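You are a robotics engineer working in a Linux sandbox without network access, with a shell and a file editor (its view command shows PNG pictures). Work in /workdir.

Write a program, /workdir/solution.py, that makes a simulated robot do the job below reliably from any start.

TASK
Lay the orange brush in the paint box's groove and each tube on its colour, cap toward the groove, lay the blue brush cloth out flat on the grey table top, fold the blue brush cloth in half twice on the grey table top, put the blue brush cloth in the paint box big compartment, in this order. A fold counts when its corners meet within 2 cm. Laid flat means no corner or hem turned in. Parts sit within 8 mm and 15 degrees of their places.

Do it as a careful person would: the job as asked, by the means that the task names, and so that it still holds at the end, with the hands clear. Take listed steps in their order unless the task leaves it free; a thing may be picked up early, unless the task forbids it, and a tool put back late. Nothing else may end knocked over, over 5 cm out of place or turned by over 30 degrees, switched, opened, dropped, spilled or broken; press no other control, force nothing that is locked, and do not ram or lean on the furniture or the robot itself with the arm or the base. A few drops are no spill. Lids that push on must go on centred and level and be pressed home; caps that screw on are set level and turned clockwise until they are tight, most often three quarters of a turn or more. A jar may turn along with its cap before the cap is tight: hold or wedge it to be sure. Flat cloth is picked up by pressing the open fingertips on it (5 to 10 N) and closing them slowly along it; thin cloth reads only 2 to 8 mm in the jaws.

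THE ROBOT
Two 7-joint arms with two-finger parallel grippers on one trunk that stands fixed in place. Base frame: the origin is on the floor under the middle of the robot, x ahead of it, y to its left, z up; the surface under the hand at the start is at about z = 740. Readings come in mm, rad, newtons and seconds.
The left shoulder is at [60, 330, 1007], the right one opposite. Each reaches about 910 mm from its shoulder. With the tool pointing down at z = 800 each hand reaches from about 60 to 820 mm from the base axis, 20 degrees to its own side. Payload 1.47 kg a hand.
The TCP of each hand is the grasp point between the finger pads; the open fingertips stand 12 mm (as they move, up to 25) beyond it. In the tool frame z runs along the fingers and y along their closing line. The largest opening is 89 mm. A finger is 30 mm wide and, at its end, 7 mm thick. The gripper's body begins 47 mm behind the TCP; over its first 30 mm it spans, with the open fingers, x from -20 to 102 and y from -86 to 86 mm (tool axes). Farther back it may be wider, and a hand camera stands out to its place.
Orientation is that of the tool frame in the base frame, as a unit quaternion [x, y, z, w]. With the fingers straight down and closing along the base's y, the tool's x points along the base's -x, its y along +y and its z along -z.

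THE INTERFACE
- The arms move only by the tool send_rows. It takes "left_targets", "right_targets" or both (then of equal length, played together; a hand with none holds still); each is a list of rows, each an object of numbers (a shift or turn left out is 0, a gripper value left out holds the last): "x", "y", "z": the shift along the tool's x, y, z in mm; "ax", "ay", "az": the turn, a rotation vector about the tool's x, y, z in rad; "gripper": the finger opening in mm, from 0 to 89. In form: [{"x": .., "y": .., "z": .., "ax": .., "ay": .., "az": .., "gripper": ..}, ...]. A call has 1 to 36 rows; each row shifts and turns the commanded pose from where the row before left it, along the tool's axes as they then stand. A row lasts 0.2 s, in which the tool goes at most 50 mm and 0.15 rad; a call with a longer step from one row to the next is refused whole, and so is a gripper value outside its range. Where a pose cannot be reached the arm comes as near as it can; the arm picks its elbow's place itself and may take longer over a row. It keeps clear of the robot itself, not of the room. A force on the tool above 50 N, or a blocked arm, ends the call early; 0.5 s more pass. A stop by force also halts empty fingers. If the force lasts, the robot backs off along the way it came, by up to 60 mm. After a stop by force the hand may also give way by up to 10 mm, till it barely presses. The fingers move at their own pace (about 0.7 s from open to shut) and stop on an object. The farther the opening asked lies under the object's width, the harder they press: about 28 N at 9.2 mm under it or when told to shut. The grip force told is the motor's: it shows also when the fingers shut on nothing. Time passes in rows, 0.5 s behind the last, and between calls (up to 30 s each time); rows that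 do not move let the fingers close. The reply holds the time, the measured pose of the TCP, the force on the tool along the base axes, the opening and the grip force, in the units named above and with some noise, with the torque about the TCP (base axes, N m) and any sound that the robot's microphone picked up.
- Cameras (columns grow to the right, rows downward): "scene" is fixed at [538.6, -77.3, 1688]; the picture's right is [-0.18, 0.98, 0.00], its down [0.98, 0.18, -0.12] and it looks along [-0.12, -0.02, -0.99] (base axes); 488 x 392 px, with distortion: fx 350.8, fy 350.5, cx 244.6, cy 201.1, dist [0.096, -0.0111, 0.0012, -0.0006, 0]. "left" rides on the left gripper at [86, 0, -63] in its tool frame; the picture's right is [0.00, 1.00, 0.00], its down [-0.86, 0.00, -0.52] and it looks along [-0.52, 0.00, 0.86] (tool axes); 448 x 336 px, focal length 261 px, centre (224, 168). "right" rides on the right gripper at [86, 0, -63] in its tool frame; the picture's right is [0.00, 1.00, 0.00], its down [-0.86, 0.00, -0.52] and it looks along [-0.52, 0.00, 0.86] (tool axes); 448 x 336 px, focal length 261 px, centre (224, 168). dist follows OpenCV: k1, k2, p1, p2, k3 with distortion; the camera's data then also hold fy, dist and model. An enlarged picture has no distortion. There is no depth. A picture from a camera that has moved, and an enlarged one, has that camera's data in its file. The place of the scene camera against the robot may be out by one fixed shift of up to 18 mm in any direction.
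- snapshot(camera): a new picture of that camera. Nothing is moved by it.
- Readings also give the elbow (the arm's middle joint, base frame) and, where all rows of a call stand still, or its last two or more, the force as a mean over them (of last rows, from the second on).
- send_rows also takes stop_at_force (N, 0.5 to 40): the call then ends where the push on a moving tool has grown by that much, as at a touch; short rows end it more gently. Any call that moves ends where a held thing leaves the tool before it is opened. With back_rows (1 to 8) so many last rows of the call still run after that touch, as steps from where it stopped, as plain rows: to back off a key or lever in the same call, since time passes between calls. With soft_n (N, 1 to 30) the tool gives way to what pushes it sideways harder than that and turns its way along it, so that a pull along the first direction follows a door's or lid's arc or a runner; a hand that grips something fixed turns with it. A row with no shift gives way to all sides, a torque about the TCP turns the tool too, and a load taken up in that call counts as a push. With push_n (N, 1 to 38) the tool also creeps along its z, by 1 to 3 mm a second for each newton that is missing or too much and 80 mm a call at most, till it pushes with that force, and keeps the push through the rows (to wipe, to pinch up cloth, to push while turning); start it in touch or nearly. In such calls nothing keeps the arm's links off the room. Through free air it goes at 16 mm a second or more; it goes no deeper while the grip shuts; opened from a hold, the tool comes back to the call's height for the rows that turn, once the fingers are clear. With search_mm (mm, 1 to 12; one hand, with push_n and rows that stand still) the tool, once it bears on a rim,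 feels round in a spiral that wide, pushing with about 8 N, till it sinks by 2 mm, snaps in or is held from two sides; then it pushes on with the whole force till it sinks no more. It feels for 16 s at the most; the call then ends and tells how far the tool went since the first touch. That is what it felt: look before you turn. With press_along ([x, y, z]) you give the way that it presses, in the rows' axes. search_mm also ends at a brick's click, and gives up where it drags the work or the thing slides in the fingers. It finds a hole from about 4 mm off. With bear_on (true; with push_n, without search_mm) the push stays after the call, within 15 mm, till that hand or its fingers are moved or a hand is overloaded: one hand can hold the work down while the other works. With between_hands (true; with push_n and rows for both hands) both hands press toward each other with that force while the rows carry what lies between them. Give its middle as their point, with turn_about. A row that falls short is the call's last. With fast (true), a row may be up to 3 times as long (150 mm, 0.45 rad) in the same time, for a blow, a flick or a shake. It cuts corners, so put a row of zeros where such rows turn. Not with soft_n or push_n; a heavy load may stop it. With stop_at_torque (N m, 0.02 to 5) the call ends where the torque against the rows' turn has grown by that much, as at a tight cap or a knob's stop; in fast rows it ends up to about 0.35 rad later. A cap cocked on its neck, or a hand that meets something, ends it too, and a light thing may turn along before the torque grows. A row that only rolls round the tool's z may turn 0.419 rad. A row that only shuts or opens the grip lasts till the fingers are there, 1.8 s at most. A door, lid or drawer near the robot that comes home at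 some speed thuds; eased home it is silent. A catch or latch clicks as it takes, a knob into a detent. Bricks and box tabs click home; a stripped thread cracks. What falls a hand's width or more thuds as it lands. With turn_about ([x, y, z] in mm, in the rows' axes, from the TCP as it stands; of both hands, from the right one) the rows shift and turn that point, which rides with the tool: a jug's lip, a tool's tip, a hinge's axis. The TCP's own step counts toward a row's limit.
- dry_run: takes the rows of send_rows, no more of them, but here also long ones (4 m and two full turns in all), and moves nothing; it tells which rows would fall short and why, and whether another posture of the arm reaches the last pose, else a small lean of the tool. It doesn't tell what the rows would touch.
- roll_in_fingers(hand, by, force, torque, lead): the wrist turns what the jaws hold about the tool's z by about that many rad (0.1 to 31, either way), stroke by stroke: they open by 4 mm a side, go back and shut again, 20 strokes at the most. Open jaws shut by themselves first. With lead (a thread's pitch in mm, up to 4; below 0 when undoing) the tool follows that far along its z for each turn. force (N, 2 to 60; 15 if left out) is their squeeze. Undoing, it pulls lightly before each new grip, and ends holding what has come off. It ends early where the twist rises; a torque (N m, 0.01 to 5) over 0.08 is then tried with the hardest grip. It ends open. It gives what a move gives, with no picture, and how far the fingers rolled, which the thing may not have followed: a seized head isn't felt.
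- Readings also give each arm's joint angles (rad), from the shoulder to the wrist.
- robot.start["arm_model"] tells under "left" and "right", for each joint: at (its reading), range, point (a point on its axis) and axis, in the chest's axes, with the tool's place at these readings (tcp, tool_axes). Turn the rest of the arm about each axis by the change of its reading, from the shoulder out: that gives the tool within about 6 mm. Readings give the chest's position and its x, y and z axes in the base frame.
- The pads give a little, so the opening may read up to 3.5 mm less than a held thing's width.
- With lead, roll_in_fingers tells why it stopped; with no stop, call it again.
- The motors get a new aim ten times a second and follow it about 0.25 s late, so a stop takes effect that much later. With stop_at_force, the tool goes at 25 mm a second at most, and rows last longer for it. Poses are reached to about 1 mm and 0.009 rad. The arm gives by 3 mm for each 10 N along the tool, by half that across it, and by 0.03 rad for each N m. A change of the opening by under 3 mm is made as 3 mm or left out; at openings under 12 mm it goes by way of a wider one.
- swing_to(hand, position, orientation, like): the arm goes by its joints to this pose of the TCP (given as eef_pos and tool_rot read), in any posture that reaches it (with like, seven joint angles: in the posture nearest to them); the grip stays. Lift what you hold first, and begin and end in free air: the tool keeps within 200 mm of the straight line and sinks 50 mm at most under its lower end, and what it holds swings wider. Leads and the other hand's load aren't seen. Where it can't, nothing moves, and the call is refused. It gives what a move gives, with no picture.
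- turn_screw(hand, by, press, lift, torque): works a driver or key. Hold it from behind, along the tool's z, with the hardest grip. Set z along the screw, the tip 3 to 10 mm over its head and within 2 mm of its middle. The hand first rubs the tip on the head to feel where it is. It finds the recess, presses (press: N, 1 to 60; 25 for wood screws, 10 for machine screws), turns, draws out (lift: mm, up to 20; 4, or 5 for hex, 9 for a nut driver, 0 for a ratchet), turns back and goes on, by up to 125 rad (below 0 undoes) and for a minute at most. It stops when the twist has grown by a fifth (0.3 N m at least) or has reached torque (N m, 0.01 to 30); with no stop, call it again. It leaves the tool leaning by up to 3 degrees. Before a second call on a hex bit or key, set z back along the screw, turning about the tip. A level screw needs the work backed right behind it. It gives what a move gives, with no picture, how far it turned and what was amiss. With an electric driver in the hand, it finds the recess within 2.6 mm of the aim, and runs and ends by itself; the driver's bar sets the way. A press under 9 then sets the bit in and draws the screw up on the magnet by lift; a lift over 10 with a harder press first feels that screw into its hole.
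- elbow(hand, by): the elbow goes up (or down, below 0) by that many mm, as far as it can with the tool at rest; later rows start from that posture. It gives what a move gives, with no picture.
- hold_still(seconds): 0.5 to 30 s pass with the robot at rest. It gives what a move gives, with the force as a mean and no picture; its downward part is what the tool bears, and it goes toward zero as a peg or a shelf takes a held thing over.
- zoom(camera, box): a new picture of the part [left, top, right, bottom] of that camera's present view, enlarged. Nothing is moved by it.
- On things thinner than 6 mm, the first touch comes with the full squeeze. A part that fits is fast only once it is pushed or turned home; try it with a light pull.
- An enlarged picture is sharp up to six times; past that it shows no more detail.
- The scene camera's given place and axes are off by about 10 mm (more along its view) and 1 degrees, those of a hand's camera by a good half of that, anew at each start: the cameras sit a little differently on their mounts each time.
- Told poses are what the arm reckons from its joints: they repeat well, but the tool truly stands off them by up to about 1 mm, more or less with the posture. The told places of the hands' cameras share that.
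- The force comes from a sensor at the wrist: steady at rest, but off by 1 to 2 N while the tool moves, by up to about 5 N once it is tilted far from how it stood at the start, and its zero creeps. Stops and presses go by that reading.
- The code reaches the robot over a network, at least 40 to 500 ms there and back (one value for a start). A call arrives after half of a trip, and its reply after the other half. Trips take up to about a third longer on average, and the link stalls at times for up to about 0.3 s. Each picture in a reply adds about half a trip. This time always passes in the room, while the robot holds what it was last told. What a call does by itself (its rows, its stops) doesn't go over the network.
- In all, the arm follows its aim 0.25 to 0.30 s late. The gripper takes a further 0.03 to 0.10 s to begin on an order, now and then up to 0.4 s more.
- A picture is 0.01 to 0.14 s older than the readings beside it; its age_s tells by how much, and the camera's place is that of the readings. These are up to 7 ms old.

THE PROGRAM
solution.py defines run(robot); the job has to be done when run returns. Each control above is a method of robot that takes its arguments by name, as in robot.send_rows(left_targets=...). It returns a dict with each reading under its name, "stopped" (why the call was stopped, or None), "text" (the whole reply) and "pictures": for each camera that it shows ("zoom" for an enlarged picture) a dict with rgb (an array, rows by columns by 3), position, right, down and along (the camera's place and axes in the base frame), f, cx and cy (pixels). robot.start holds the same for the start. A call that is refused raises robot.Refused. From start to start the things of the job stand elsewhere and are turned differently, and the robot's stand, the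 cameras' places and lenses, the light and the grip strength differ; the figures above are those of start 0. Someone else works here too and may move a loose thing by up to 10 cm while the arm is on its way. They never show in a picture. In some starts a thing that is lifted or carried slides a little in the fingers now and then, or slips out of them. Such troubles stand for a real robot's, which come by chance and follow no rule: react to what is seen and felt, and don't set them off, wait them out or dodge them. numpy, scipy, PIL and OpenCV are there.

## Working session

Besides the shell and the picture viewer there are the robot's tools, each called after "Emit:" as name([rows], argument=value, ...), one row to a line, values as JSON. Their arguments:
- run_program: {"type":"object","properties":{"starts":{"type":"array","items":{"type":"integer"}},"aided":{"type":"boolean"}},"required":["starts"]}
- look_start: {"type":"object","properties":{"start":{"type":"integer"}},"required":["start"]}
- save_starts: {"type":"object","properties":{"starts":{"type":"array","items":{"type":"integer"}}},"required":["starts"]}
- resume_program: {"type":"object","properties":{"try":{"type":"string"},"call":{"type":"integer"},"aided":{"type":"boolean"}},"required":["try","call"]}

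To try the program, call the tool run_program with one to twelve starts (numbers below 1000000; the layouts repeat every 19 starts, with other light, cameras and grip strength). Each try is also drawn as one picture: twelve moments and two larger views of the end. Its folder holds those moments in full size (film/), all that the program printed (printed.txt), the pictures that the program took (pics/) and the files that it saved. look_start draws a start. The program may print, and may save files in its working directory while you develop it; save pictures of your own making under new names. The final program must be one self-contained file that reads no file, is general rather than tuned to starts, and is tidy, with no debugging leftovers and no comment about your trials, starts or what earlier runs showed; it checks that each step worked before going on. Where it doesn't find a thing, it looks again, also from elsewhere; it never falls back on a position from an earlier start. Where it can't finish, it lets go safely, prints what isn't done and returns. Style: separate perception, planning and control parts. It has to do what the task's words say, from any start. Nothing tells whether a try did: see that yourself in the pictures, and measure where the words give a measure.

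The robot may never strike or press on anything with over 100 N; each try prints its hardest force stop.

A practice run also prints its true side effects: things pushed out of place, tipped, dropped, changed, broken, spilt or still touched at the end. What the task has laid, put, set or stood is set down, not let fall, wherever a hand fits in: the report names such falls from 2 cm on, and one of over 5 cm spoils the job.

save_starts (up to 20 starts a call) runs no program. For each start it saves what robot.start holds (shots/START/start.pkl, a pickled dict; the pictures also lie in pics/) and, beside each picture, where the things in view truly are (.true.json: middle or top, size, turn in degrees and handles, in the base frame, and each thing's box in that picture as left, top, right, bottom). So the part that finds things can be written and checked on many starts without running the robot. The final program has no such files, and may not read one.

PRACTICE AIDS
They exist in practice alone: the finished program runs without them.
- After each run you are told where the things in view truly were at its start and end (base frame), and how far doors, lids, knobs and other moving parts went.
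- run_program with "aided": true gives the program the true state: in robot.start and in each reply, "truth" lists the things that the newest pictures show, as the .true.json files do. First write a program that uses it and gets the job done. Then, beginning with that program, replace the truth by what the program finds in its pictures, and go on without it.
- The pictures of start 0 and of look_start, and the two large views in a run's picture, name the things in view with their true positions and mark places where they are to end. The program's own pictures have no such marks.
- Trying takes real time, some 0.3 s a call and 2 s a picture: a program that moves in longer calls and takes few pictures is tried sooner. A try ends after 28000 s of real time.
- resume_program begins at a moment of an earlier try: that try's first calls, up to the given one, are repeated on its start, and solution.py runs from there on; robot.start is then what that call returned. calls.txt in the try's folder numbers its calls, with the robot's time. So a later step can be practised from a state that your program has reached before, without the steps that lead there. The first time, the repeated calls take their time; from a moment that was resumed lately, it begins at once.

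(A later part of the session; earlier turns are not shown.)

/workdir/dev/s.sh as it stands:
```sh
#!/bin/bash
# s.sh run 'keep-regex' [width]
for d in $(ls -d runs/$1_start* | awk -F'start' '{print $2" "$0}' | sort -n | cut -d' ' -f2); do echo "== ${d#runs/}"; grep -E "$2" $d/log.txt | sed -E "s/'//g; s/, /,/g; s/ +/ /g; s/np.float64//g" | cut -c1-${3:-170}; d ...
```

```bash
cd /workdir && cat src/g_control.py src/h_job.py
```

```text
# ======================================================================================================================
# Control
# ======================================================================================================================

class Unfinished(Exception):
    """A step cannot be done."""


class Arms:
    """Drives the two hands by poses in the base frame."""

    def __init__(self, robot):
        self.robot = robot
        self.reading = robot.start
        self.aims = {hand: self.pose(hand) for hand in HANDS}

    def pose(self, hand):
        axes = Rotation.from_quat(self.reading[f"{hand}_tool_rot"]).as_matrix()
        p = np.array(self.reading[f"{hand}_eef_pos"], float)
        lean = unit(axes[:2, 2]) * math.acos(min(1.0, -axes[2, 2]))
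        yaw = angle_of((lean_matrix(lean).T @ axes)[:, 1]) - PI / 2
        wrist = wrist_middle(hand, p) + SIDE[hand] * self.reading[f"{hand}_joint angles"][6]
        return Pose(p, wrist + wrap(yaw - wrist), lean)

    def opening(self, hand):
        return self.reading[f"{hand}_opening"]

    @staticmethod
    def rows(poses):
        """The steps from each pose to the next, in the tool's axes."""
        rows = []
        for a, b in zip(poses, poses[1:]):
            step = np.r_[a.axes.T @ (b.p - a.p), Rotation.from_matrix(a.axes.T @ b.axes).as_rotvec()]
            rows.append(dict(zip(("x", "y", "z", "ax", "ay", "az"), step.tolist())))
            if b.opening is not None:
                rows[-1]["gripper"] = float(b.opening)
        return rows

    def play(self, paths, **options):
        """Plays a row for each step of each hand's path. True if nothing stopped them and none fell short."""
        count = max(len(path) for path in paths.values()) - 1
        size = math.ceil(count / math.ceil(count / 36))
        compared = slice(2 if "push_n" in options else 3)
        for first in range(0, count, size):
            parts = {hand: path[first:first + size + 1] for hand, path in paths.items()}
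            self.reading = self.robot.send_rows(**{f"{hand}_targets": self.rows(part) for hand, part in parts.items()},
                                                **options)
            done = not self.reading["stopped"] and all(
                distance(self.pose(hand).p[compared], part[-1].p[compared]) < 8 for hand, part in parts.items())
            if not done:
                break
        for hand, path in paths.items():
            pose, end = self.pose(hand), path[-1]
            there = done and not options and distance(pose.p, end.p) < 2.5 and abs(pose.axes - end.axes).max() < 0.02
            self.aims[hand] = end.raised(0.0) if there else pose
        return done

    def move(self, ways, step=45.0, **options):
        """Takes the hands through their poses together, by at most step mm a row."""
        paths = {hand: [self.aims[hand]] for hand in ways}
        for stage in zip(*ways.values()):
            legs = [(paths[hand], paths[hand][-1], pose) for hand, pose in zip(ways, stage)]
            count = max(max(distance(a.p, b.p) / step, (abs(b.yaw - a.yaw) + distance(a.lean, b.lean)) / 0.14)
                        for _, a, b in legs)
            count = max(1, math.ceil(count - 1e-6))
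            for path, a, b in legs:
                path += [a.toward(b, (k + 1) / count) for k in range(count)]
        return self.play(paths, **options)

    def go(self, hand, *poses, step=45.0, **options):
        return self.move({hand: poses}, step, **options)

    def grip(self, hands, openings, **options):
        return self.play({hand: [self.aims[hand]] + [self.aims[hand].raised(0.0, o) for o in openings]
                          for hand in hands}, **options)

    def is_at(self, hand, goal, mm):
        pose = self.pose(hand)
        return distance(pose.p, goal.p) < mm and abs(pose.axes - goal.axes).max() < 0.015 * mm

    def is_wound(self, hand, twist):
        """Whether the shoulder is near its end, or the upper arm twisted by more than so much."""
        joints = self.reading[f"{hand}_joint angles"]
        return abs(joints[0]) > 2.2 or abs(joints[2]) > twist

    def rise(self, hand):
        """Up to the travelling height, and outward first if the arm is cramped. True if the hand is well clear then."""
        for out in (0, 60):
            here = self.aims[hand]
            xy = here.p[:2] + out * unit(here.p[:2] - SHOULDER[hand][:2])
            self.go(hand, Pose(at(xy, here.p[2] + out / 2), here.yaw, here.lean),
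                    air_pose(hand, xy, max(here.p[2], TRAVEL_Z), here.yaw))
            if self.aims[hand].p[2] > TRAVEL_Z - 60:
                return True
        return False

    def unwind(self, hand, goal):
        """Changes the arm's posture high over the table, and comes down to the goal."""
        if not self.rise(hand):
            return
        above = air_pose(hand, goal.p[:2], TRAVEL_Z, goal.yaw) if goal.p[2] < TRAVEL_Z else goal
        with suppress(self.robot.Refused):
            self.reading = self.robot.swing_to(hand=hand, position=above.p.tolist(), like=easy_posture(hand, above),
                                               orientation=Rotation.from_matrix(above.axes).as_quat().tolist())
        self.aims[hand] = self.pose(hand)
        self.go(hand, goal)

    def route(self, hand, goal):
        """The way to a goal above all that lies on the table."""
        here = self.aims[hand]
        up = air_pose(hand, here.p[:2], HOVER_Z, here.yaw) if here.p[2] < HOVER_Z - 10 else here
        return [up, goal.at_height(max(goal.p[2], HOVER_Z), goal.opening), goal]

    def travel(self, goals, twist=PI):
        """Takes the hands to their goals. True if they got there."""
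        for _ in range(2):
            self.move({hand: self.route(hand, goal) for hand, goal in goals.items()})
            if all(self.is_at(hand, goal, 2.5) for hand, goal in goals.items()):
                break
        for hand, goal in goals.items():
            if self.is_wound(hand, twist) or not self.is_at(hand, goal, 6):
                self.unwind(hand, goal)
        return all(self.is_at(hand, goal, 6) for hand, goal in goals.items())

    def hover(self, goals, twist=PI):
        """Takes the hands to where their work begins, after an idle one has made way."""
        self.rest(*(hand for hand in HANDS if hand not in goals))
        if not self.travel(goals, twist):
            self.rest(*goals)
            if not self.travel(goals, twist):
                raise Unfinished("the hands cannot get there")

    def rest(self, *hands):
        goals = {hand: rest_pose(hand, self.aims[hand].yaw) for hand in hands}
        goals = {hand: goal for hand, goal in goals.items() if distance(goal.p, self.aims[hand].p) > 10}
        if goals:
            self.travel(goals)

    def set_down(self, hands):
        """Lowers what the hands still hold, where they are, and lets go of it."""
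        for hand in hands:
            if self.reading[f"{hand}_finger_force"] > 5 and self.opening(hand) > 1.2:
                self.go(hand, self.aims[hand].at_height(TABLE_Z + 35), step=5, stop_at_force=4)
                self.let_go(hand, min(self.opening(hand) + 12, OPEN))

    def clear(self):
        self.set_down(HANDS)
        self.rest(*HANDS)

    # ---- The brush and the tubes ----

    def take(self, hand, plan, aside=0.0):
        """From above a part: down round it, grip and lift. True if it is in the fingers."""
        pose = Pose(plan.take.p + aside * plan.take.axes[:, 1], plan.take.yaw, plan.take.lean)
        self.go(hand, pose.raised(45, plan.opening), pose.at_height(max(pose.p[2] + 16, RIM_Z + 30)), step=20)
        if not self.go(hand, pose, step=4, stop_at_force=4) and self.pose(hand).p[2] > pose.p[2] + plan.slack:
            self.go(hand, pose.raised(45), step=20)
            return False
        self.grip([hand], [plan.width, plan.width - 9.5, plan.width - 9.5])
        if not self.holds(hand, plan):
            self.let_go(hand, plan.opening)
            return False
        return self.go(hand, plan.way[0], step=12) and self.holds(hand, plan)

    def holds(self, hand, plan):
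        return plan.width - 6.5 < self.opening(hand) < plan.width + 9

    def lay(self, hand, plan):
        """Carries the part to its place and sets it down; if the way is barred, it is set down there."""
        arrived = self.go(hand, *plan.way[1:], step=30)
        if self.holds(hand, plan):
            self.go(hand, plan.lay if arrived else self.aims[hand].at_height(plan.lay.p[2]), step=5, stop_at_force=5)
        self.let_go(hand, max(self.opening(hand), plan.width) + 4.5)

    def let_go(self, hand, opening):
        self.grip([hand], [opening, opening])
        self.go(hand, self.aims[hand].raised(45), step=15)

    def slide(self, tracks, yaws, step, top=TABLE_Z, force=5):
        """From above the tracks' starts: presses the shut fingers on what lies there and draws it along them."""
        def touching(hand, xy, dz):
            return tip_pose(hand, xy, top + dz, yaws[hand], 0.0, opening=0.0)

        self.move({hand: [touching(hand, track[0], 35)] for hand, track in tracks.items()}, 25)
        self.move({hand: [touching(hand, track[0], 4)] for hand, track in tracks.items()}, 12)
        self.grip(tracks, [0] * 4, push_n=force)
        dz = {hand: self.aims[hand].p[2] - touching(hand, track[0], 0).p[2] for hand, track in tracks.items()}
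        self.move({hand: [touching(hand, xy, dz[hand]) for xy in track[1:]] for hand, track in tracks.items()}, step,
                  push_n=force)
        self.move({hand: [air_pose(hand, self.aims[hand].p[:2], HOVER_Z, yaws[hand])] for hand in tracks}, 30)

    # ---- The cloth ----

    def pinch(self, pinches, harder):
        """From above the cloth: presses on it, shuts slowly and lifts a little. True if every hand has its layers."""
        force = max(pinch.force for pinch in pinches.values()) + harder
        self.move({hand: [pinch.pose(pinch.opening, 35)] for hand, pinch in pinches.items()}, 25)
        self.move({hand: [pinch.pose(pinch.opening, 4)] for hand, pinch in pinches.items()}, 12)
        self.grip(pinches, [None] * 5, push_n=force)
        self.play({hand: pinch.closing() for hand, pinch in pinches.items()}, push_n=force)
        self.play({hand: [self.aims[hand].raised(up) for up in (0, 1, 2, 3, 4, 5, 6, 11, 16, 16)] for hand in pinches})
        return all(pinch.reads[0] < self.opening(hand) < pinch.reads[1] for hand, pinch in pinches.items())

    def undo(self, pinches):
        self.move({hand: [self.aims[hand].raised(-9)] for hand in pinches}, 9)
        self.move({hand: pinch.undoing() for hand, pinch in pinches.items()}, 12)

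    def handle(self, work):
        """With the cloth in hand: brings it to its place and lets go."""
        self.move({hand: handling.way for hand, handling in work.items()}, 14)
        if all(self.is_at(hand, handling.way[-1], 40) for hand, handling in work.items()):
            self.move({hand: handling.out for hand, handling in work.items()}, 12)
        self.set_down(work)


# ======================================================================================================================
# The job
# ======================================================================================================================

WORK_AREA = ((560.0, 0.0), 450.0)
TOLERANCE = (8.0, math.radians(15))
PUSHING_YAWS = {"left": PI, "right": 0.4 - PI}
PULLING_YAWS = {"left": 1.5 * PI - 0.5, "right": -0.5 * PI}


class Job:
    def __init__(self, robot):
        self.arms = Arms(robot)
        self.eyes = Eyes(robot)
        self.box = None
        self.slots = None
        self.parts = {}
        self.lifted_at = Counter()
        self.misses = Counter()
        self.cloth = None

    # ---- Looking ----

    def look_down(self, hand, xy, height):
        self.arms.rest(*(other for other in HANDS if other != hand))
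        self.arms.travel({hand: camera_pose(hand, np.clip(xy, (380, -550), (680, 550)), height)})
        return self.eyes.look(hand)

    def look_round(self):
        self.arms.rest(*HANDS)
        return self.eyes.look("scene")

    def search_box(self):
        """A rough place of the box, from the scene camera or else from a hand over one place after another."""
        view = self.look_round()
        box = find_box(view, *WORK_AREA, turns(4))
        if box:
            self.eyes.balanced(view, box)
        for hand, y in (("left", 150), ("left", 350), ("right", -50), ("right", -250)):
            box = box or find_box(self.look_down(hand, (400, y), 520), (450, y), 220, turns(4))
        if not box:
            raise Unfinished("the paint box is not to be seen")
        return box

    def approach_box(self, hand, guess):
        """A view of the box from straight above and its rough place in that view, or None."""
        for offset, height in (((-40, 0), 430), ((-25, 20), 400), ((-55, -25), 480)):
            view = self.look_down(hand, guess.to_base(offset), height)
            box = find_box(view, guess.xy, 140, turns(2, guess.yaw, 0.3))
            if box and distance(box.xy, guess.xy) < 50:
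                return self.eyes.balanced(view, box), box
            guess = box or guess
        return None

    def survey(self):
        """Finds the box, reads its labels, and learns from it how the hands' cameras sit on their mounts."""
        for _ in range(3):
            guess, views, guesses, slots = self.search_box(), [], [], None
            for hand in HANDS[::-1]:
                found = self.approach_box(hand, guess)
                if not found:
                    break
                view, guess = found
                slots = slots or read_labels(view, guess)
                views.append(view)
                for pose in calibration_poses(hand, guess):
                    self.arms.travel({hand: pose})
                    views.append(self.eyes.look(hand))
                guesses += [guess] * (len(views) - len(guesses))
            if found and slots:
                box, mounts, misfit = calibrate(views, guesses, slots)
                if misfit < 1.6:
                    self.box, self.slots = box, slots
                    self.eyes.mounts.update(mounts)
                    return
        raise Unfinished("the paint box is not plain to see")

    def see_box(self, offset=(-25, 0), height=425):
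        """Follows the box, wherever it may have been moved, and gives a view of it from straight above."""
        for attempt in range(4):
            view = self.look_down("left", self.box.to_base(offset), height + 25 * attempt)
            box = fit_box(view, self.box)
            if not box:
                rough = find_box(view, self.box.xy, 140, turns(2, self.box.yaw, 0.6))
                box = rough and fit_box(view, rough)
                self.box = box or rough or (self.search_box() if attempt else self.box)
            if box and distance(view.position[:2], box.to_base(offset)) < 60:
                self.box = box
                return view
        raise Unfinished("the paint box is not plain to see")

    def see_layout(self):
        """The box and the parts; one that is missing or doubtful is looked for from two more places."""
        self.parts, scores = {}, dict.fromkeys(COLOURS + (BRUSH,), 0.0)
        for offset, height in (((-25, 0), 425), ((20, 30), 470), ((-70, -20), 400)):
            view = self.see_box(offset, height)
            for name in [name for name, score in scores.items() if score < SURE_SCORE]:
                others = [place for other, place in self.parts.items() if BRUSH not in (name, other) and other != name]
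                score, place = find_part(view, name, self.box.xy, 230, others)
                if score > scores[name]:
                    scores[name], self.parts[name] = score, place
            if min(scores.values()) >= SURE_SCORE:
                break
        return Layout(self.box, dict(sorted(self.parts.items(), key=lambda part: self.lifted_at[part[0]])))

    def see_cloth(self, hand, xy):
        """Finds the cloth from straight above: first at xy, then where some of it shows."""
        for attempt in range(3):
            view = self.look_down(hand, xy, 520 + 30 * attempt)
            cloth = find_cloth(view, xy, 400)
            if cloth and (cloth.whole or attempt):
                self.cloth = cloth
                return cloth
            cloth = cloth or find_cloth(self.look_round(), WORK_AREA[0], 700)
            xy = cloth.centre if cloth else xy + (0, -200)
        raise Unfinished("the cloth is not to be seen")

    def reach_cloth(self, hand, plan):
        """Brings the hands over the cloth by plan(cloth) -> (work, poses), and plans anew if it has been moved."""
        settled = False
        for _ in range(4):
            cloth = self.cloth
            work, poses = plan(cloth)
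            self.arms.hover(poses, twist=0.9)
            raised = 3 if cloth.is_flat() and not covers_box(cloth, self.box) else 20
            if settled or all(cloth.still_there(self.eyes.look(looking), raised) for looking in poses):
                return work
            settled = distance(self.see_cloth(hand, cloth.centre).centre, cloth.centre) < 8
        raise Unfinished("the cloth does not keep still")

    # ---- The brush and the tubes ----

    def uncover(self):
        """Slides the cloth off the box, where it hides the brush."""
        self.see_cloth("left", self.box.to_base((200, -20)))
        for _ in range(3):
            if not covers_box(self.cloth, self.box):
                return
            self.slide_cloth("left", lambda cloth: tracks_off_box(cloth, self.box), PUSHING_YAWS, 12)
            self.see_cloth("left", self.cloth.centre + (90, -70))
        if covers_box(self.cloth, self.box):
            raise Unfinished("the cloth stays on the box")

    def goals(self):
        return {name: part_goal(name, place, self.box, self.slots) for name, place in self.parts.items()}

    def misplaced(self, mm, rad):
        """The parts that are not seen at their places: the brush first, then the tubes from the walls inward."""
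        goals = self.goals()
        order = [BRUSH] + sorted(COLOURS, key=lambda colour: -abs(SLOT_V[self.slots[colour]]))
        return [name for name in order
                if name not in goals or not sits_at(name, self.parts[name], goals[name], mm, rad)]

    def transfer(self, name, layout, crowding=0.0):
        """One try at carrying a part to its place. False if the fingers have no room at it."""
        goal, misses = self.goals()[name], self.misses[name]
        plan = plan_transfer("left", name, layout, goal, misses, crowding)
        if not plan:
            return False
        self.arms.hover({"left": plan.take.at_height(HOVER_Z + 5, OPEN)})
        finer = confirm_part(self.eyes.look("left"), name, self.parts[name])
        if finer:
            layout.parts[name] = finer
            plan = plan_transfer("left", name, layout, goal, misses, crowding) or plan
        self.misses[name] += 1
        if (finer or misses) and self.arms.take("left", plan, (0.0, 1.5, -1.5)[misses % 3]):
            self.arms.lay("left", plan)
            self.lifted_at[name], self.misses[name] = self.arms.reading["time_s"], 0
        return True

    def nudge(self, name, layout):
        """One try at drawing a part along its groove or slot. False if it does not lie there."""
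        goal = self.goals()[name]
        plan = plan_nudge(name, layout, goal)
        if not plan:
            return False
        track, top = plan
        yaw = jaw_yaw(goal.axes[0], wrist_middle("left", goal.xy))
        self.arms.hover({"left": air_pose("left", track[0], HOVER_Z, yaw, 0)})
        self.arms.slide({"left": track}, {"left": yaw}, 3, top, 3)
        return True

    def stow_parts(self):
        """Looks, and does the safest thing that helps, till all parts are at their places."""
        attempts = Counter()
        while True:
            layout, goals = self.see_layout(), self.goals()
            todo = [name for name in self.misplaced(6.0, 0.17) if name in goals and attempts[name] < 10
                    and layout.is_free(name, goals[name]) and not layout.is_covered(name)]
            todo.sort(key=lambda name: self.misses[name] // 2)
            ways = (self.transfer, self.nudge, partial(self.transfer, crowding=8.0))
            tried = next((name for way in ways for name in todo if way(name, layout)), None)
            if not tried:
                break
            attempts[tried] += 1
        if self.misplaced(*TOLERANCE):
            raise Unfinished("not at its place: " + ", ".join(self.misplaced(*TOLERANCE)))

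    # ---- The cloth ----

    def slide_cloth(self, looking_hand, plan_tracks, yaws, step):
        def plan(cloth):
            tracks = plan_tracks(cloth)
            return tracks, {hand: air_pose(hand, tracks[hand][0], HOVER_Z, yaws[hand], OPEN) for hand in HANDS}

        self.arms.slide(self.reach_cloth(looking_hand, plan), yaws, step)

    def spread(self):
        goal = folding_place(self.box)
        self.slide_cloth("left", partial(tracks_to_spread, goal=goal), PULLING_YAWS, 20)
        self.see_cloth("right", goal + (180, 0))

    def smooth(self):
        """Draws the cloth away and back again till it lies flat."""
        for _ in range(3):
            if self.cloth.is_flat():
                return
            self.slide_cloth("right", tracks_to_smooth, PUSHING_YAWS, 15)
            self.see_cloth("right", self.cloth.centre + (80, 0))
            self.spread()
        if not self.cloth.is_flat():
            raise Unfinished("the cloth does not lie flat")

    def lay_flat(self):
        self.see_cloth("left", self.cloth.centre)
        self.spread()
        self.smooth()

    def handle_cloth(self, plan_work, from_flat=False):
        """Does plan_work(cloth) -> {hand: handling}. A pinch that fails is undone and tried again, and harder; so is,
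        at first, one that raises a lopsided ridge on the flat cloth."""
        def plan(cloth):
            work = plan_work(cloth)
            return work, {hand: w.pinch.pose(w.pinch.opening).at_height(HOVER_Z, OPEN) for hand, w in work.items()}

        for attempt in range(6):
            if from_flat:
                self.smooth()
            work = self.reach_cloth("right", plan)
            pinches = {hand: handling.pinch for hand, handling in work.items()}
            checked = pinches if from_flat and attempt < 4 else {}
            if self.arms.pinch(pinches, min(attempt, 3)) and all(
                    ridge_is_even(self.eyes.look(hand), pinch.held, pinch.inward) for hand, pinch in checked.items()):
                return self.arms.handle(work)
            self.arms.undo(pinches)
            self.see_cloth("right", self.cloth.centre)
        raise Unfinished("the fingers get no hold of the cloth")

    def fold(self, plan_work, folds, shift):
        """Makes one more fold, which shifts the cloth's middle by about so much; again if it has stayed as it was."""
        for _ in range(3):
            self.handle_cloth(plan_work, from_flat=folds == 1)
            if self.see_cloth("right", self.cloth.centre + shift).measures(folds):
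                return
            if not self.cloth.measures(folds - 1):
                break
        raise Unfinished("the fold has not come out true")

    def put_in_box(self):
        for _ in range(3):
            self.see_box()
            self.handle_cloth(lambda cloth: carry_to_box(cloth, self.box))
            self.see_layout()
            if covers_box(self.see_cloth("left", self.box.to_base((COMPARTMENT_U, 0))), self.box):
                break
        if not (self.cloth.lies_in(self.box) and self.cloth.measures(2, 35)):
            raise Unfinished("the cloth does not lie folded in the compartment")

    def check_parts(self):
        if self.misplaced(*TOLERANCE):
            self.stow_parts()


def run(robot):
    """Does the steps in their order. Whatever stops them, the hands let go and what is left undone is named."""
    job = Job(robot)
    steps = [("finding the paint box", job.survey),
             ("drawing the cloth off the box", job.uncover),
             ("laying the brush and the tubes in their places", job.stow_parts),
             ("laying the cloth flat", job.lay_flat),
             ("folding the cloth in half", partial(job.fold, first_fold, 1, (30, 0))),
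             ("folding it in half again", partial(job.fold, second_fold, 2, (0, -70))),
             ("putting the cloth in the big compartment", job.put_in_box),
             ("making sure that the brush and the tubes are still in their places", job.check_parts)]
    for done, (_, step) in enumerate(steps):
        try:
            step()
        except Exception as trouble:
            print(f"Stopped: {trouble}. Not done: {'; '.join(name for name, _ in steps[done:])}.")
            break
    else:
        print("Done.")
    job.arms.clear()
```

```bash
cd /workdir && cat src/e_cloth.py src/a_head.py && cat dev/build.sh && cat dev/x14.py && cat dev/x14a.py && ls dev && diff old_src_055/f_plan.py src/f_plan.py
```

```text
# ---- The cloth ----

NEAR_LEFT, NEAR_RIGHT, FAR_RIGHT, FAR_LEFT = range(4)


class Cloth:
    """The cloth's outline from above. Its corners run near left, near right, far right, far left."""

    def __init__(self, rim, real, area):
        self.rim = rim[real]
        self.area = area
        self.whole = real.mean() > 0.97
        rough = self._widest_quadrilateral(rim)
        self.corners = np.array([self._sharpen(rough, k) for k in range(4)])
        self.centre = self.corners.mean(0)

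    @staticmethod
    def _widest_quadrilateral(rim):
        hull = cv2.convexHull(rim.astype(np.float32))[:, 0].astype(float)
        corners = np.array([hull[np.linalg.norm(hull - p, axis=1).argmin()]
                            for p in cv2.boxPoints(cv2.minAreaRect(hull.astype(np.float32)))])
        corners = corners[np.argsort([angle_of(c - corners.mean(0)) for c in corners])]
        for k in 2 * list(range(4)):
            corners[k] = hull[(hull @ left_of(corners[k - 1] - corners[(k + 1) % 4])).argmax()]
        sides = np.roll(corners, -1, 0) - corners
        return np.roll(corners, -int(np.argmin([unit(side)[1] for side in sides])), 0)

    def _sharpen(self, rough, k):
        """Where the two hems that lead to a corner would meet."""
        normals, offsets = [], []
        for other in (rough[k - 1], rough[(k + 1) % 4]):
            own = Place(rough[k], angle_of(other - rough[k])).to_own(self.rim)
            points = self.rim[(own[:, 0] > 15) & (own[:, 0] < 85) & (abs(own[:, 1]) < 0.8 * own[:, 0])
                              & (abs(own[:, 1]) < 35)]
            if len(points) < 25:
                return rough[k]
            line = cv2.fitLine(points.astype(np.float32), cv2.DIST_HUBER, 1.0, 0.01, 0.01).ravel()
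            normals.append(left_of(line[:2]))
            offsets.append(normals[-1] @ line[2:])
        corner = np.linalg.lstsq(normals, offsets, rcond=None)[0]
        return corner if distance(corner, rough[k]) < 40 else rough[k]

    def side(self, k):
        """From corner k to the next one."""
        return self.corners[(k + 1) % 4] - self.corners[k % 4]

    def middle(self, k):
        return self.corners[k] + self.side(k) / 2

    @property
    def lengths(self):
        return np.array([np.linalg.norm(self.side(k)) for k in range(4)])

    @property
    def gaps(self):
        """How far the cloth stays from each corner: much where one is turned in."""
        return np.linalg.norm(self.rim[:, None] - self.corners, axis=2).min(0)

    def inside(self, k, along_next, along_last):
        """The point that far from corner k along its two hems."""
        return self.corners[k] + along_next * unit(self.side(k)) - along_last * unit(self.side(k - 1))

    def is_flat(self):
        """Whether the outline is the whole rectangle, with no corner or hem turned in."""
        return self.measures(0, 10) and self.gaps.max() < 12 and self.area > 0.93 * np.prod(CLOTH_SIDES)

    def measures(self, folds, slack=24):
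        """Whether the outline has the sides that so many folds leave."""
        long, short = np.array(CLOTH_SIDES) / (2 if folds > 0 else 1, 2 if folds > 1 else 1)
        return self.whole and abs(self.lengths - (short, long, short, long)).max() < slack

    def lies_in(self, box):
        """Whether the outline keeps within the walls of the big compartment."""
        return np.all(abs(box.to_own(self.rim) - (COMPARTMENT_U, 0)) < COMPARTMENT_HALF + 16)

    def still_there(self, view, raised, slack=7.0):
        """Whether what another view shows of the outline lies where it did. Its edges may be raised by so much."""
        for k in range(4):
            inward = left_of(unit(self.side(k)))
            own = Place(self.corners[k], angle_of(self.side(k))).to_own(self.rim)
            hem = self.rim[(own[:, 0] > 20) & (own[:, 0] < self.lengths[k] - 20) & (abs(own[:, 1]) < 15)]
            hem = hem[np.linalg.norm(hem - view.position[:2], axis=1) < 1.2 * (view.position[2] - TABLE_Z)]
            inner, outer = (np.array([at(hem + way * inward, TABLE_Z + up) for up in (1, raised)])
                            for way in (slack, -slack))
            shown = np.all(view.sees(inner) & view.sees(outer), 0)
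            contrast = view.sample("cloth", inner).max(0) - view.sample("cloth", outer).min(0)
            if shown.sum() > 30 and contrast[shown].mean() < 0.4:
                return False
        return True


def find_cloth(view, centre, half, z=TABLE_Z + 1):
    """The largest patch of the cloth's colour within half of the centre, or None."""
    chart = Chart(centre, half, z, max(1.0, half / 400))
    shown = view.sees(chart.points)
    mask = ((view.sample("cloth", chart.points) > 0.5) & shown).astype(np.uint8)
    for operation, mm in ((cv2.MORPH_OPEN, 3), (cv2.MORPH_CLOSE, 13)):
        size = 2 * int(mm / 2 / chart.step) + 1
        mask = cv2.morphologyEx(mask, operation, cv2.getStructuringElement(cv2.MORPH_ELLIPSE, (size, size)))
    contours = cv2.findContours(mask, cv2.RETR_EXTERNAL, cv2.CHAIN_APPROX_NONE)[0]
    contour = max(contours, key=cv2.contourArea, default=None)
    area = 0.0 if contour is None else cv2.contourArea(contour) * chart.step ** 2
    if area < 0.1 * np.prod(CLOTH_SIDES):
        return None
    cells = contour[:, 0, ::-1]
    real = ndimage.binary_erosion(shown, iterations=3)[tuple(cells.T)]
    return Cloth(chart.xy(cells), real, area) if real.any() else None


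def ridge_is_even(view, held, along):
    """Whether a hem runs on alike from both sides of the fingers that hold it, as a camera beyond it sees that."""
    outward = left_of(along) * np.sign(left_of(along) @ (view.position[:2] - held))
    outs = np.arange(-8.0, 45.0)

    def hem(aside):
        cloth = view.sample("cloth", at(held + aside * along + outs[:, None] * outward, TABLE_Z + 8))
        return outs[np.argmax(np.cumsum(cloth - 0.6))]

    return all(abs(hem(aside) - hem(-aside)) < 10 for aside in (25, 35, 45))


class Eyes:
    """The cameras, with what has been learnt of their mounts and their colour casts."""

    def __init__(self, robot):
        self.robot = robot
        self.mounts = {camera: np.zeros(6) for camera in HANDS + ("scene",)}
        self.balances = {camera: np.ones(3) for camera in self.mounts}

    def view(self, camera, pic):
        return View(camera, pic, self.mounts[camera], self.balances[camera])

    def look(self, camera):
        return self.view(camera, self.robot.snapshot(camera=camera)["pictures"][camera])

    def balanced(self, view, box):
        """Takes the camera's colour cast from the table round the box, and gives the view without it."""
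        self.balances[view.camera] = self.balances[view.camera] * grey_balance(view, box)
        return self.view(view.camera, view.pic)


"""Pack a paint box: brush and tubes to their places, then the cloth laid flat, folded twice and put in.

The file has five parts: the models of the things, perception, planning, control, and the job that ties them.
Lengths are in mm, angles in rad, and places in the robot's base frame unless a frame is named.
"""
import math
from collections import Counter
from contextlib import suppress
from functools import cached_property, partial
from typing import NamedTuple

import cv2
import numpy as np
from scipy import ndimage, optimize
from scipy.spatial.transform import Rotation

PI = math.pi

# ======================================================================================================================
# Models
# ======================================================================================================================

TABLE_Z = 740.0

# The robot.
HANDS = ("left", "right")
SIDE = {"left": 1, "right": -1}
SHOULDER = {"left": np.array([60.0, 330.0, 1007.0]), "right": np.array([60.0, -330.0, 1007.0])}
CAMERA_IN_TOOL = np.array([86.0, 0.0, -63.0])
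CAMERA_LEAN = math.atan2(0.52, 0.86)
OPEN = 89.0

# The paint box. Its frame has u pointing from the tube slots to the big compartment, and v to the left of that.
BOX_HALF = np.array([178.0, 135.0])
BOX_WALL = 6.0
FLOOR_Z = TABLE_Z + 6.0
RIB_Z = FLOOR_Z + 8.0
RIM_Z = TABLE_Z + 26.0
STRIP_U = (-52.5, -25.5)
GROOVE_U = -39.0
SLOT_U = -113.0
SLOT_V = (np.arange(6) - 2.5) * 43.5
DIVIDER_V = (np.arange(5) - 2.0) * 43.5
LABEL_U = -83.5
LABEL_AREA = 43.0 * 24.0
COMPARTMENT_U = 74.0
COMPARTMENT_HALF = np.array([98.0, 129.0])

# A tube's frame has its first axis toward the cap; the brush's has it toward the bristles.
BRUSH = "brush"
BRIGHT_COLOURS = ("red", "blue", "green", "yellow")
COLOURS = BRIGHT_COLOURS + ("black", "white")
TUBE_HALF = 53.0
TUBE_Z = FLOOR_Z + 8.0
BRUSH_HALF = 103.5
BRUSH_Z = FLOOR_Z + 6.0
CLOTH_SIDES = (363.0, 303.0)


def tube_half_width(s):
    return np.interp(s, (-53, -47, 30, 34, 38, 39, 53), (17.5, 17.5, 12.8, 12.5, 10.0, 9.0, 9.0))


def brush_half_width(s):
    return np.interp(s, (-103.5, -60, 0, 50, 103.5), (2.5, 5.0, 6.5, 5.5, 6.5))


def unit(v):
    v = np.asarray(v, float)
    return v / (np.linalg.norm(v) + 1e-12)


def heading(angle):
    return np.array([math.cos(angle), math.sin(angle)])


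def angle_of(v):
    return math.atan2(v[1], v[0])


def left_of(v):
    return np.array([-v[1], v[0]])


def wrap(angle, period=2 * PI):
    return (angle + period / 2) % period - period / 2


def distance(a, b):
    return float(np.linalg.norm(np.asarray(a) - np.asarray(b)))


def at(xy, z):
    """Points of the plane, lifted to a height."""
    xy = np.asarray(xy, float)[..., :2]
    return np.concatenate([xy, np.broadcast_to(z, xy.shape[:-1])[..., None]], -1)


def grid(first, second):
    return np.stack(np.meshgrid(first, second, indexing="ij"), -1).reshape(-1, 2).astype(float)


class Place:
    """Where a thing lies: its middle and the heading of its first axis."""

    def __init__(self, xy, yaw):
        self.xy = np.array(xy, float)
        self.yaw = float(yaw)

    @property
    def axes(self):
        return np.array([heading(self.yaw), heading(self.yaw + PI / 2)])

    def to_base(self, points):
        out = np.array(points, float)
        out[..., :2] = out[..., :2] @ self.axes + self.xy
        return out

    def to_own(self, points):
        return (np.asarray(points, float)[..., :2] - self.xy) @ self.axes.T

    def moved(self, along, across, turn=0.0):
        return Place(self.to_base((along, across)), self.yaw + turn)

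    def near(self, other, mm, rad, period=2 * PI):
        return distance(self.xy, other.xy) <= mm and abs(wrap(self.yaw - other.yaw, period)) <= rad


#!/bin/bash
# build.sh [extra files]: solution.py = src + wrapper + extras ; build.sh final: src alone
cd /workdir
if [ "$1" = final ]; then cat src/*.py > solution.py; else cat src/*.py dev/wrap.py "$@" > solution.py; fi
python -c "import ast;ast.parse(open('/workdir/solution.py').read())" && wc -l solution.py
def fold1(cloth, opening=48.0, inset=24, patted=True, dx=0):
    ahead = unit(cloth.side(FAR_LEFT) - cloth.side(NEAR_RIGHT))
    hang = (CLOTH_SIDES[0] - opening) / 2 + 6
    run = 1.5 * hang
    def handling(hand, middle):
        held = middle + inset * unit(cloth.centre - middle)
        goal = held + (386 + opening / 2 - cloth.centre[0], 0)
        pinch = Pinch(hand, held, ahead, jaw_yaw(ahead, SIDE[hand] * 1.5 * PI), opening, at_edge=False, force=7, reads=(1.8, OPEN))
        def pose(on, up, lean=0.0, opening=None):
            return tip_pose(hand, goal + on * ahead, TABLE_Z + up, pinch.yaw, opening or 6, -0.4 * lean * ahead, opening)
        way = [tip_pose(hand, held, TABLE_Z + 0.6 * hang, pinch.yaw, 6), pose(-run - 30, hang + 25), pose(-run, hang),
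               pose(-0.45 * run, 0.45 * hang, 0.5), pose(-18, 14, 1), pose(0, 8, 1)]
        out = [pose(on, 8 + up, lean, opening) for on, up, lean, opening in WAY_OUT]
        if patted: out = out[:-1] + pat(hand, goal + (4 - dx) * ahead + (inset - 17) * unit(middle - held), pinch.yaw)
        return Handling(pinch, way, out)
    return {"left": handling("left", cloth.middle(FAR_LEFT)), "right": handling("right", cloth.middle(NEAR_RIGHT))}
def corners4():
    t = _true('blue brush cloth')
    if t is None: return None
    C = np.array(t['own_corners'], float); C = C[np.argsort(C[:, 1])]
    return C[:2][np.argsort(C[:2, 2], kind='stable')], C[2:][np.argsort(C[2:, 2], kind='stable')], t['top_z']
def fmt(v): return ','.join(str(int(x)) for x in np.round(v))
def trial2(job, tag, plan=None):
    A = job.arms; R, L, top = corners4(); w = (plan or second_fold)(job.cloth)['right']; p = w.pinch
    A.hover({'right': p.pose(p.opening).at_height(HOVER_Z, OPEN)}, twist=0.9)
    A.pinch({'right': p}, 0); o = A.opening('right')
    A.go('right', w.way[0], step=14)
    v = job.eyes.look('right'); cv2.imwrite(f'peek_{tag}.png', cv2.resize(v.pic['rgb'][60:300, 64:384, ::-1], (200, 150))); c = corners4()
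    print('RES', tag, 'f1', fmt((L[1] - L[0])[:2]), fmt((R[1] - R[0])[:2]), 'top', int(top), f'o{o:.1f}>{A.opening("right"):.1f}', 'up', c and fmt(c[1][1] - c[1][0]), c and int(c[1][0][2]))
    def pose(on, up, l, opening=None):
        return tip_pose(p.hand, p.held - (22 + on) * p.inward, TABLE_Z + 8 + up, p.yaw, opening or 6, 0.3 * l * p.inward, opening)
    A.go('right', pose(-12, 16, 0.5), pose(0, 0, 1), *[pose(*s) for s in ((3, 0, 1, 14), (8, 1, 1, 30), (12, 6, 0.8, 45), (12, 100, 0, 45))], step=12)
    job.see_cloth('right', job.cloth.centre)
def reset(job, tag):
    job.handle_cloth(unfolding)
    c = job.see_cloth('right', np.array([520, job.cloth.centre[1]])); print('RES unf', tag, fmt(c.lengths), fmt(c.gaps), fmt(c.corners[:, 0]))
    job.spread(); job.smooth()
def experiment(robot):
    job = Job(robot); job.survey(); job.uncover(); job.lay_flat()
    V = [('a', {}), ('b', dict(opening=56, inset=17)), ('c', dict(opening=56, inset=17, patted=False))]
    k0 = int(abs(robot.start['left_eef_pos'][2]) * 10) % len(V)
    for k in range(3):
        name, kw = V[(k + k0) % len(V)]
        job.fold(partial(fold1, **kw), 1, (30, 0))
        trial2(job, f'{name}{k:02d}')
        reset(job, k)
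both.sh
brt.py
build.sh
bv.py
calt.py
cl.py
cl.sh
clv.py
cs.py
cv.py
e1.py
e10.py
e11.py
e12.py
e13.py
e14.py
e2.py
e3.py
e4.py
e5.py
e6.py
e7.py
e8.py
e9.py
end.py
ev.py
f1.py
h2.py
hem.py
hem2.py
hvt.py
inl.py
l.sh
last.sh
lib0.py
lib1.py
lib2.py
lib3.py
mk.py
mont.py
partt.py
pe.py
pk.py
plant.py
pp.py
pt2.py
pv.py
r.sh
rp.py
rs.py
rv.py
s.sh
sd.py
starts.py
stt.py
sub.py
sum.sh
sv.py
t.py
t1.py
t2.py
t3.py
tv.py
util.py
wcache.py
wev.py
wrap.py
wrap120.py
wrep.py
x1.py
x10.py
x11.py
x12.py
x13.py
x14.py
x14a.py
x2.py
x4.py
x5.py
x6.py
x7.py
x8.py
x9.py
xc.py
xcur.py
xk.py
xlib.py
xm.py
xn.py
xq.py
xr.py
298c298
< SPINE_X = 410.0
---
> SPINE_X = 414.0
400c400,401
<     Then they pat the ends of the fold, where the pinch may have left a dent."""
---
>     The pinch is wide, since a short stretch of the cloth is too stiff to rise in a clean ridge."""
>     opening = 56.0
402c403
<     hang = CLOTH_SIDES[0] / 2 - 18
---
>     hang = (CLOTH_SIDES[0] - opening) / 2 + 6
406c407
<         held = middle + 24 * unit(cloth.centre - middle)
---
>         held = middle + 17 * unit(cloth.centre - middle)
408,409c409,410
<         pinch = Pinch(hand, held, ahead, jaw_yaw(ahead, SIDE[hand] * 1.5 * PI), opening=48, at_edge=False, force=7,
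<                       reads=(1.2, OPEN))
---
>         pinch = Pinch(hand, held, ahead, jaw_yaw(ahead, SIDE[hand] * 1.5 * PI), opening, at_edge=False, force=7,
>                       reads=(1.8, OPEN))
417,418c418
<         out = [pose(on, 8 + up, lean, opening) for on, up, lean, opening in WAY_OUT[:-1]]
<         return Handling(pinch, way, out + pat(hand, goal + 4 * ahead + 7 * unit(middle - held), pinch.yaw))
---
>         return Handling(pinch, way, [pose(on, 8 + up, lean, opening) for on, up, lean, opening in WAY_OUT])
420a421,439
> 
> 
> def unfolding(cloth):
>     """The hands lift the doubled cloth by the far corners of its top layer till it hangs open, and lay it down away
>     from the robot."""
>     ahead = unit(cloth.side(NEAR_RIGHT) - cloth.side(FAR_LEFT))
> 
>     def handling(hand, held):
>         pinch = Pinch(hand, held, ahead, jaw_yaw(ahead, SIDE[hand] * 1.5 * PI), opening=48, at_edge=False, force=7,
>                       reads=(1.2, OPEN))
> 
>         def pose(x, up, opening=None):
>             return tip_pose(hand, (x, held[1]), TABLE_Z + up, pinch.yaw, opening or 6, opening=opening)
> 
>         way = [pose(held[0] - 90, 130), pose(300, 325), pose(315, 295), pose(655, 30), pose(665, 10)]
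>         return Handling(pinch, way, [pose(665, up, opening) for up, opening in ((8, 20), (7, 48), (100, 48))])
> 
>     return {"left": handling("left", cloth.inside(FAR_LEFT, 45, 22)),
>             "right": handling("right", cloth.inside(FAR_RIGHT, 22, 45))}
```

```bash
cd /workdir && cat dev/wrap.py && cat dev/r.sh && ls runs | tail -30 && ls runs/066* | head -40
```

```text
# ---------------- development wrapper ----------------
import pickle, sys, traceback, time
np.set_printoptions(precision=1, suppress=True, linewidth=220)
_log = open('log.txt', 'w')
def print(*a):
    _log.write(' '.join(map(str, a)) + '\n'); _log.flush()
def _stack():
    f = sys._getframe(2); names = []
    while f and len(names) < 6:
        if not f.f_code.co_name.startswith(('_', '<')): names.append(f.f_code.co_name)
        f = f.f_back
    return names
class Spy:
    def __init__(s, r): s.r = r; s.start = r.start; s.Refused = r.Refused; s.n = 0; s.truth = None; s.t = 0
    def __getattr__(s, name):
        def call(**kw):
            r = getattr(s.r, name)(**kw); s.n += 1; st = _stack(); s.t = r.get('time_s', s.t)
            if name in ('snapshot', 'zoom'):
                pic = r['pictures']['zoom' if name == 'zoom' else kw['camera']]; s.truth = r.get('truth')
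                tag = '-'.join([n for n in st if n not in ('look', 'look_down', 'look_round', 'run', 'main', 'call')][:3])
                pickle.dump(dict(pic=pic, truth=s.truth, mounts=JOB[0].eyes.mounts, balances=JOB[0].eyes.balances), open(f"p{s.n:03d}_{kw['camera']}_{tag}.pkl", 'wb'))
                print(f'[{s.n}] PIC', kw['camera'], tag)
            elif name == 'send_rows':
                hs = [h for h in HANDS if h + '_targets' in kw]
                print(f"[{s.n}] t={s.t} {'/'.join(st[1:4])}", *[f"{h[0]} {r[h+'_eef_pos']} F={r[h+'_wrist_force']} o={r[h+'_opening']} j={np.round(r[h+'_joint angles'][:3],1)}" for h in hs])
                if r['stopped']: print('   STOP', r['stopped'][:140])
                for l in r['text'].split('\n'):
                    if 'short' in l or 'sound' in l.lower(): print('   SHORT', l[:200])
            else: print(f'[{s.n}] SWING', name, kw.get('hand'), st[1:5], r[kw['hand'] + '_joint angles'], r['stopped'])
            return r
        return call
JOB = []; SPY = []
_init = Job.__init__
def _job_init(self, robot):
    _init(self, robot); JOB.append(self)
Job.__init__ = _job_init
def _true(name):
    for t in SPY[0].truth or []:
        if t['name'] == name: return t
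_fc = find_cloth
def find_cloth(view, *a, **k):
    c = _fc(view, *a, **k); t = _true('blue brush cloth')
    if c is not None:
        print('CLOTH', c.corners.round().astype(int).tolist(), 'len', c.lengths, 'gaps', c.gaps, 'area', round(c.area / np.prod(CLOTH_SIDES), 3), c.whole)
    if t:
        C = np.array(t['own_corners'])
        print('TRUE ', C.astype(int).tolist(), t['top_z'], t['lies_open'], {f'{i}{j}': (round(distance(C[i, :2], C[j, :2])), round(distance(C[i], C[j]))) for i in range(4) for j in range(i + 1, 4) if distance(C[i], C[j]) < 100})
    return c
_cal = calibrate
def calibrate(*a):
    r = _cal(*a); print('CAL', r[0].xy, round(math.degrees(r[0].yaw), 2), round(r[2], 2)); return r
_hc = Arms.pinch
def _has(self, p, *a):
    r = _hc(self, p, *a)
    for h in p: print('PINCH', h, 0, self.opening(h), r)
    return r
Arms.pinch = _has
_re = ridge_is_even
def ridge_is_even(v, *a):
    r = _re(v, *a)
    if not r: print('NOTE lopsided', v.camera)
    return r
_st = Cloth.still_there
def _still(self, v, *a, **k):
    r = _st(self, v, *a, **k)
    if not r: print('NOTE not still there', v.camera)
    return r
Cloth.still_there = _still
_cp = confirm_part
def confirm_part(v, n, p):
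    r = _cp(v, n, p)
    if r is None: print('NOTE unconfirmed', n)
    return r
_sl = Job.see_layout
def _see_layout(self, *a, **k):
    L = _sl(self, *a, **k); out = []
    for n, p in self.parts.items():
        t = _true('orange brush' if n == BRUSH else n + ' small tube')
        out.append(f"{n}:{p.xy.round().astype(int).tolist()},{math.degrees(wrap(p.yaw)):.0f}" + (f" e{(p.xy - t['centre'][:2]).round().astype(int).tolist()}" if t else ''))
    print('LAYOUT', self.box.xy, f'{math.degrees(self.box.yaw):.1f}', ' '.join(out).replace(', ', ','))
    return L
Job.see_layout = _see_layout
_run = run
def run(robot):
    spy = Spy(robot); SPY.append(spy)
    try: globals().get('experiment', _run)(spy)
    except Exception: print('CRASH', traceback.format_exc())
    print('END t', spy.t)
#!/bin/bash
dev/s.sh $1 "${2:-RES|PINCH|CRASH|STOP|SHORT|Error}" ${3:-110} | tr '\n' ' ' | sed -E 's/== [0-9]+_start/\n/g; s/PINCH (left|right) [0-9] /o/g; s/RES//g; s/ +/ /g'; echo
061_start348
062_start348
063_start348
064_start348
065_start304
065_start315
065_start316
065_start322
065_start328
065_start343
065_start344
065_start347
065_start348
065_start360
066_start361
066_start362
066_start363
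066_start364
066_start365
066_start366
066_start367
066_start368
066_start369
066_start370
066_start371
066_start372
067_start316
067_start361
067_start367
067_start371
runs/066_start361:
calls.txt
film
film.png
log.txt
p002_scene_search_box-survey.pkl
p004_right_approach_box-survey.pkl
p006_right_survey.pkl
p009_left_approach_box-survey.pkl
p011_left_survey.pkl
p013_left_survey.pkl
p015_left_survey.pkl
p017_left_see_cloth-uncover.pkl
p019_left_reach_cloth-slide_cloth-uncover.pkl
p020_right_reach_cloth-slide_cloth-uncover.pkl
p029_left_see_cloth-uncover.pkl
p031_left_see_box-see_layout-stow_parts.pkl
p033_left_transfer-stow_parts.pkl
p043_left_see_box-see_layout-stow_parts.pkl
p045_left_transfer-stow_parts.pkl
p055_left_see_box-see_layout-stow_parts.pkl
p057_left_transfer-stow_parts.pkl
p067_left_see_box-see_layout-stow_parts.pkl
p069_left_transfer-stow_parts.pkl
p079_left_see_box-see_layout-stow_parts.pkl
p081_left_transfer-stow_parts.pkl
p091_left_see_box-see_layout-stow_parts.pkl
p093_left_transfer-stow_parts.pkl
p103_left_see_box-see_layout-stow_parts.pkl
p105_left_transfer-stow_parts.pkl
p115_left_see_box-see_layout-stow_parts.pkl
p117_left_see_cloth-lay_flat.pkl
p122_left_reach_cloth-slide_cloth-spread.pkl
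p123_right_reach_cloth-slide_cloth-spread.pkl
p132_right_see_cloth-spread-lay_flat.pkl
p137_left_reach_cloth-handle_cloth-fold.pkl
p138_right_reach_cloth-handle_cloth-fold.pkl
p144_left_handle_cloth-fold.pkl
p145_right_handle_cloth-fold.pkl
p151_right_see_cloth-fold.pkl
```

```bash
cd /workdir && for s in 361 362 363 364 365 366 367 368 369 370 371 372; do echo "== $s ($((s%19)))"; grep -E 'move/handle/handle_cloth|STOP' runs/066_start$s/log.txt | head -4 | sed -E 's/.* r \[/r [/; s/F=\[[^]]*\] //' | cut -c1-120; done; for d in runs/067_*; do echo "== $d";  grep -E 'move/handle/handle_cloth|STOP' $d/log.txt | head -5 | sed -E 's/.* r \[/r [/; s/F=\[[^]]*\] //' | cut -c1-120; done
```

```text
== 361 (0)
r [682.5, -391.1, 950.4] o=2.4 j=[-0.2  0.6  0.2]
r [404.6, -385.6, 775.0] o=2.4 j=[-0.2  0.1  0.2]
r [376.0, -385.7, 871.7] o=45.1 j=[-0.7 -0.4  0.5]
r [484.7, -375.6, 776.6] o=4.0 j=[-0.9  0.5  0.6]
== 362 (1)
r [672.9, -288.8, 940.3] o=2.8 j=[-0.   0.5  0.1]
r [404.6, -287.5, 774.4] o=2.5 j=[ 1.4  0.3 -1.5]
r [362.9, -307.1, 858.7] o=45.1 j=[ 1.2  1.4 -1.8]
   STOP stopped in row 11 (right hand): the arm was blocked; the commanded pose is now the measured one
== 363 (2)
   STOP stopped in row 6 (left hand): the force on the tool changed by as much as was asked; the commanded pose now lies
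r [674.3, -285.5, 940.6] o=2.7 j=[-0.   0.5  0.1]
r [405.2, -283.6, 773.7] o=2.4 j=[ 1.4  0.3 -1.5]
r [377.4, -283.9, 870.5] o=44.5 j=[ 2.5  0.5 -2.3]
== 364 (3)
r [673.6, -234.4, 941.4] o=2.4 j=[ 0.2  0.5 -0. ]
r [404.7, -235.7, 774.5] o=2.4 j=[ 2.1  0.8 -1.4]
r [376.7, -235.9, 871.0] o=44.8 j=[ 2.2  0.9 -2. ]
r [483.0, -227.3, 774.7] o=5.2 j=[-0.2  0.4  0.1]
== 365 (4)
r [672.9, -287.0, 941.0] o=2.4 j=[-0.   0.5  0.1]
r [403.2, -283.8, 774.2] o=2.4 j=[ 1.9  0.4 -1.4]
r [375.8, -283.4, 871.3] o=44.8 j=[ 2.2  0.7 -2.1]
r [489.0, -276.0, 775.3] o=5.7 j=[-0.2  0.4 -0. ]
== 366 (5)
   STOP stopped in row 7 (left hand): the held thing left the tool; the commanded pose is now the measured one
   STOP stopped in row 3 (left hand): the held thing left the tool; the commanded pose is now the measured one
r [672.2, -287.4, 940.0] o=2.9 j=[-0.   0.5  0.1]
r [403.1, -287.5, 773.8] o=2.3 j=[ 1.9  0.4 -1.4]
== 367 (6)
   STOP stopped in row 6 (left hand): the force on the tool changed by as much as was asked; the commanded pose now lies
r [673.8, -282.8, 940.9] o=2.4 j=[-0.   0.5  0.1]
r [405.8, -285.1, 773.6] o=2.4 j=[ 1.4  0.3 -1.5]
r [376.5, -285.5, 870.4] o=44.4 j=[ 1.2 -0.7 -1.1]
== 368 (7)
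r [672.2, -289.0, 940.0] o=2.2 j=[-0.   0.5  0.1]
r [403.3, -285.7, 774.3] o=2.2 j=[ 2.   1.  -1.5]
r [375.5, -286.0, 871.4] o=44.8 j=[ 2.  1. -2.]
== 369 (8)
   STOP stopped in row 6 (left hand): the force on the tool changed by as much as was asked; the commanded pose now lies
r [672.7, -238.6, 940.7] o=2.5 j=[ 0.2  0.5 -0. ]
r [403.4, -233.7, 773.6] o=2.5 j=[ 2.1  0.8 -1.4]
r [375.0, -233.7, 870.4] o=44.6 j=[ 2.2  0.9 -2. ]
== 370 (9)
   STOP stopped in row 3 (left hand): the held thing left the tool; the commanded pose is now the measured one
r [672.7, -288.7, 941.6] o=2.5 j=[-0.   0.5  0.1]
r [403.9, -285.7, 774.6] o=2.5 j=[ 2.   1.  -1.5]
r [375.6, -285.8, 871.9] o=45.0 j=[ 2.  1. -2.]
== 371 (10)
r [673.4, -286.4, 938.3] o=2.2 j=[-0.   0.5  0.1]
r [403.4, -286.9, 774.2] o=2.2 j=[ 1.9  0.4 -1.4]
r [376.3, -285.9, 870.7] o=44.8 j=[ 2.2  0.7 -2.1]
r [486.8, -268.7, 775.8] o=7.0 j=[-0.3  0.4  0.1]
== 372 (11)
r [673.1, -286.0, 940.3] o=2.5 j=[-0.   0.5  0.1]
r [403.4, -286.5, 774.5] o=2.5 j=[ 1.9  0.4 -1.4]
r [375.7, -285.7, 871.3] o=45.4 j=[ 2.2  0.7 -2.1]
r [484.2, -276.4, 776.0] o=5.8 j=[-0.2  0.4 -0. ]
== runs/067_start316
r [673.8, -288.4, 939.6] o=2.3 j=[-0.3  0.6  0.5]
r [407.7, -285.3, 765.3] o=2.3 j=[-1.2  0.2  1.1]
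   STOP stopped in row 24 (right hand): the force on the tool passed its limit at 50 N (the readings are from after the 
r [410.7, -286.6, 864.2] o=0.0 j=[-1.8  0.7  1.9]
r [326.1, -273.7, 1049.9] o=11.7 j=[ 0.2 -0.7 -0. ]
== runs/067_start361
r [682.3, -403.0, 948.6] o=2.4 j=[-0.4  0.6  0.4]
r [403.0, -392.0, 774.7] o=2.4 j=[-0.5  0.1  0.5]
r [375.2, -390.1, 871.5] o=44.4 j=[-0.9 -0.5  0.7]
r [326.5, -380.5, 1051.3] o=12.4 j=[-0.  -0.7 -0.1]
r [668.6, -380.5, 779.8] o=12.4 j=[-0.   0.7 -0.1]
== runs/067_start367
r [672.5, -283.5, 940.4] o=2.4 j=[-0.   0.5  0.1]
r [403.3, -283.9, 774.6] o=2.4 j=[ 1.5  0.2 -1.5]
r [381.7, -285.7, 770.1] o=45.6 j=[ 1.5 -0.  -1.7]
   STOP stopped in row 4 (right hand): the force on the tool passed its limit at 50 N (the readings are from after the s
r [324.7, -273.3, 1050.1] o=4.8 j=[ 0.3 -0.7 -0.1]
== runs/067_start371
r [672.9, -287.0, 939.7] o=2.2 j=[-0.   0.5  0.1]
r [403.4, -285.9, 774.0] o=2.2 j=[ 1.4  0.3 -1.5]
r [375.1, -285.7, 871.3] o=44.4 j=[ 2.5  0.5 -2.4]
r [326.5, -268.1, 1051.3] o=2.2 j=[ 0.2 -0.7  0. ]
r [663.8, -268.6, 776.1] o=2.2 j=[ 0.1  0.7 -0. ]
```

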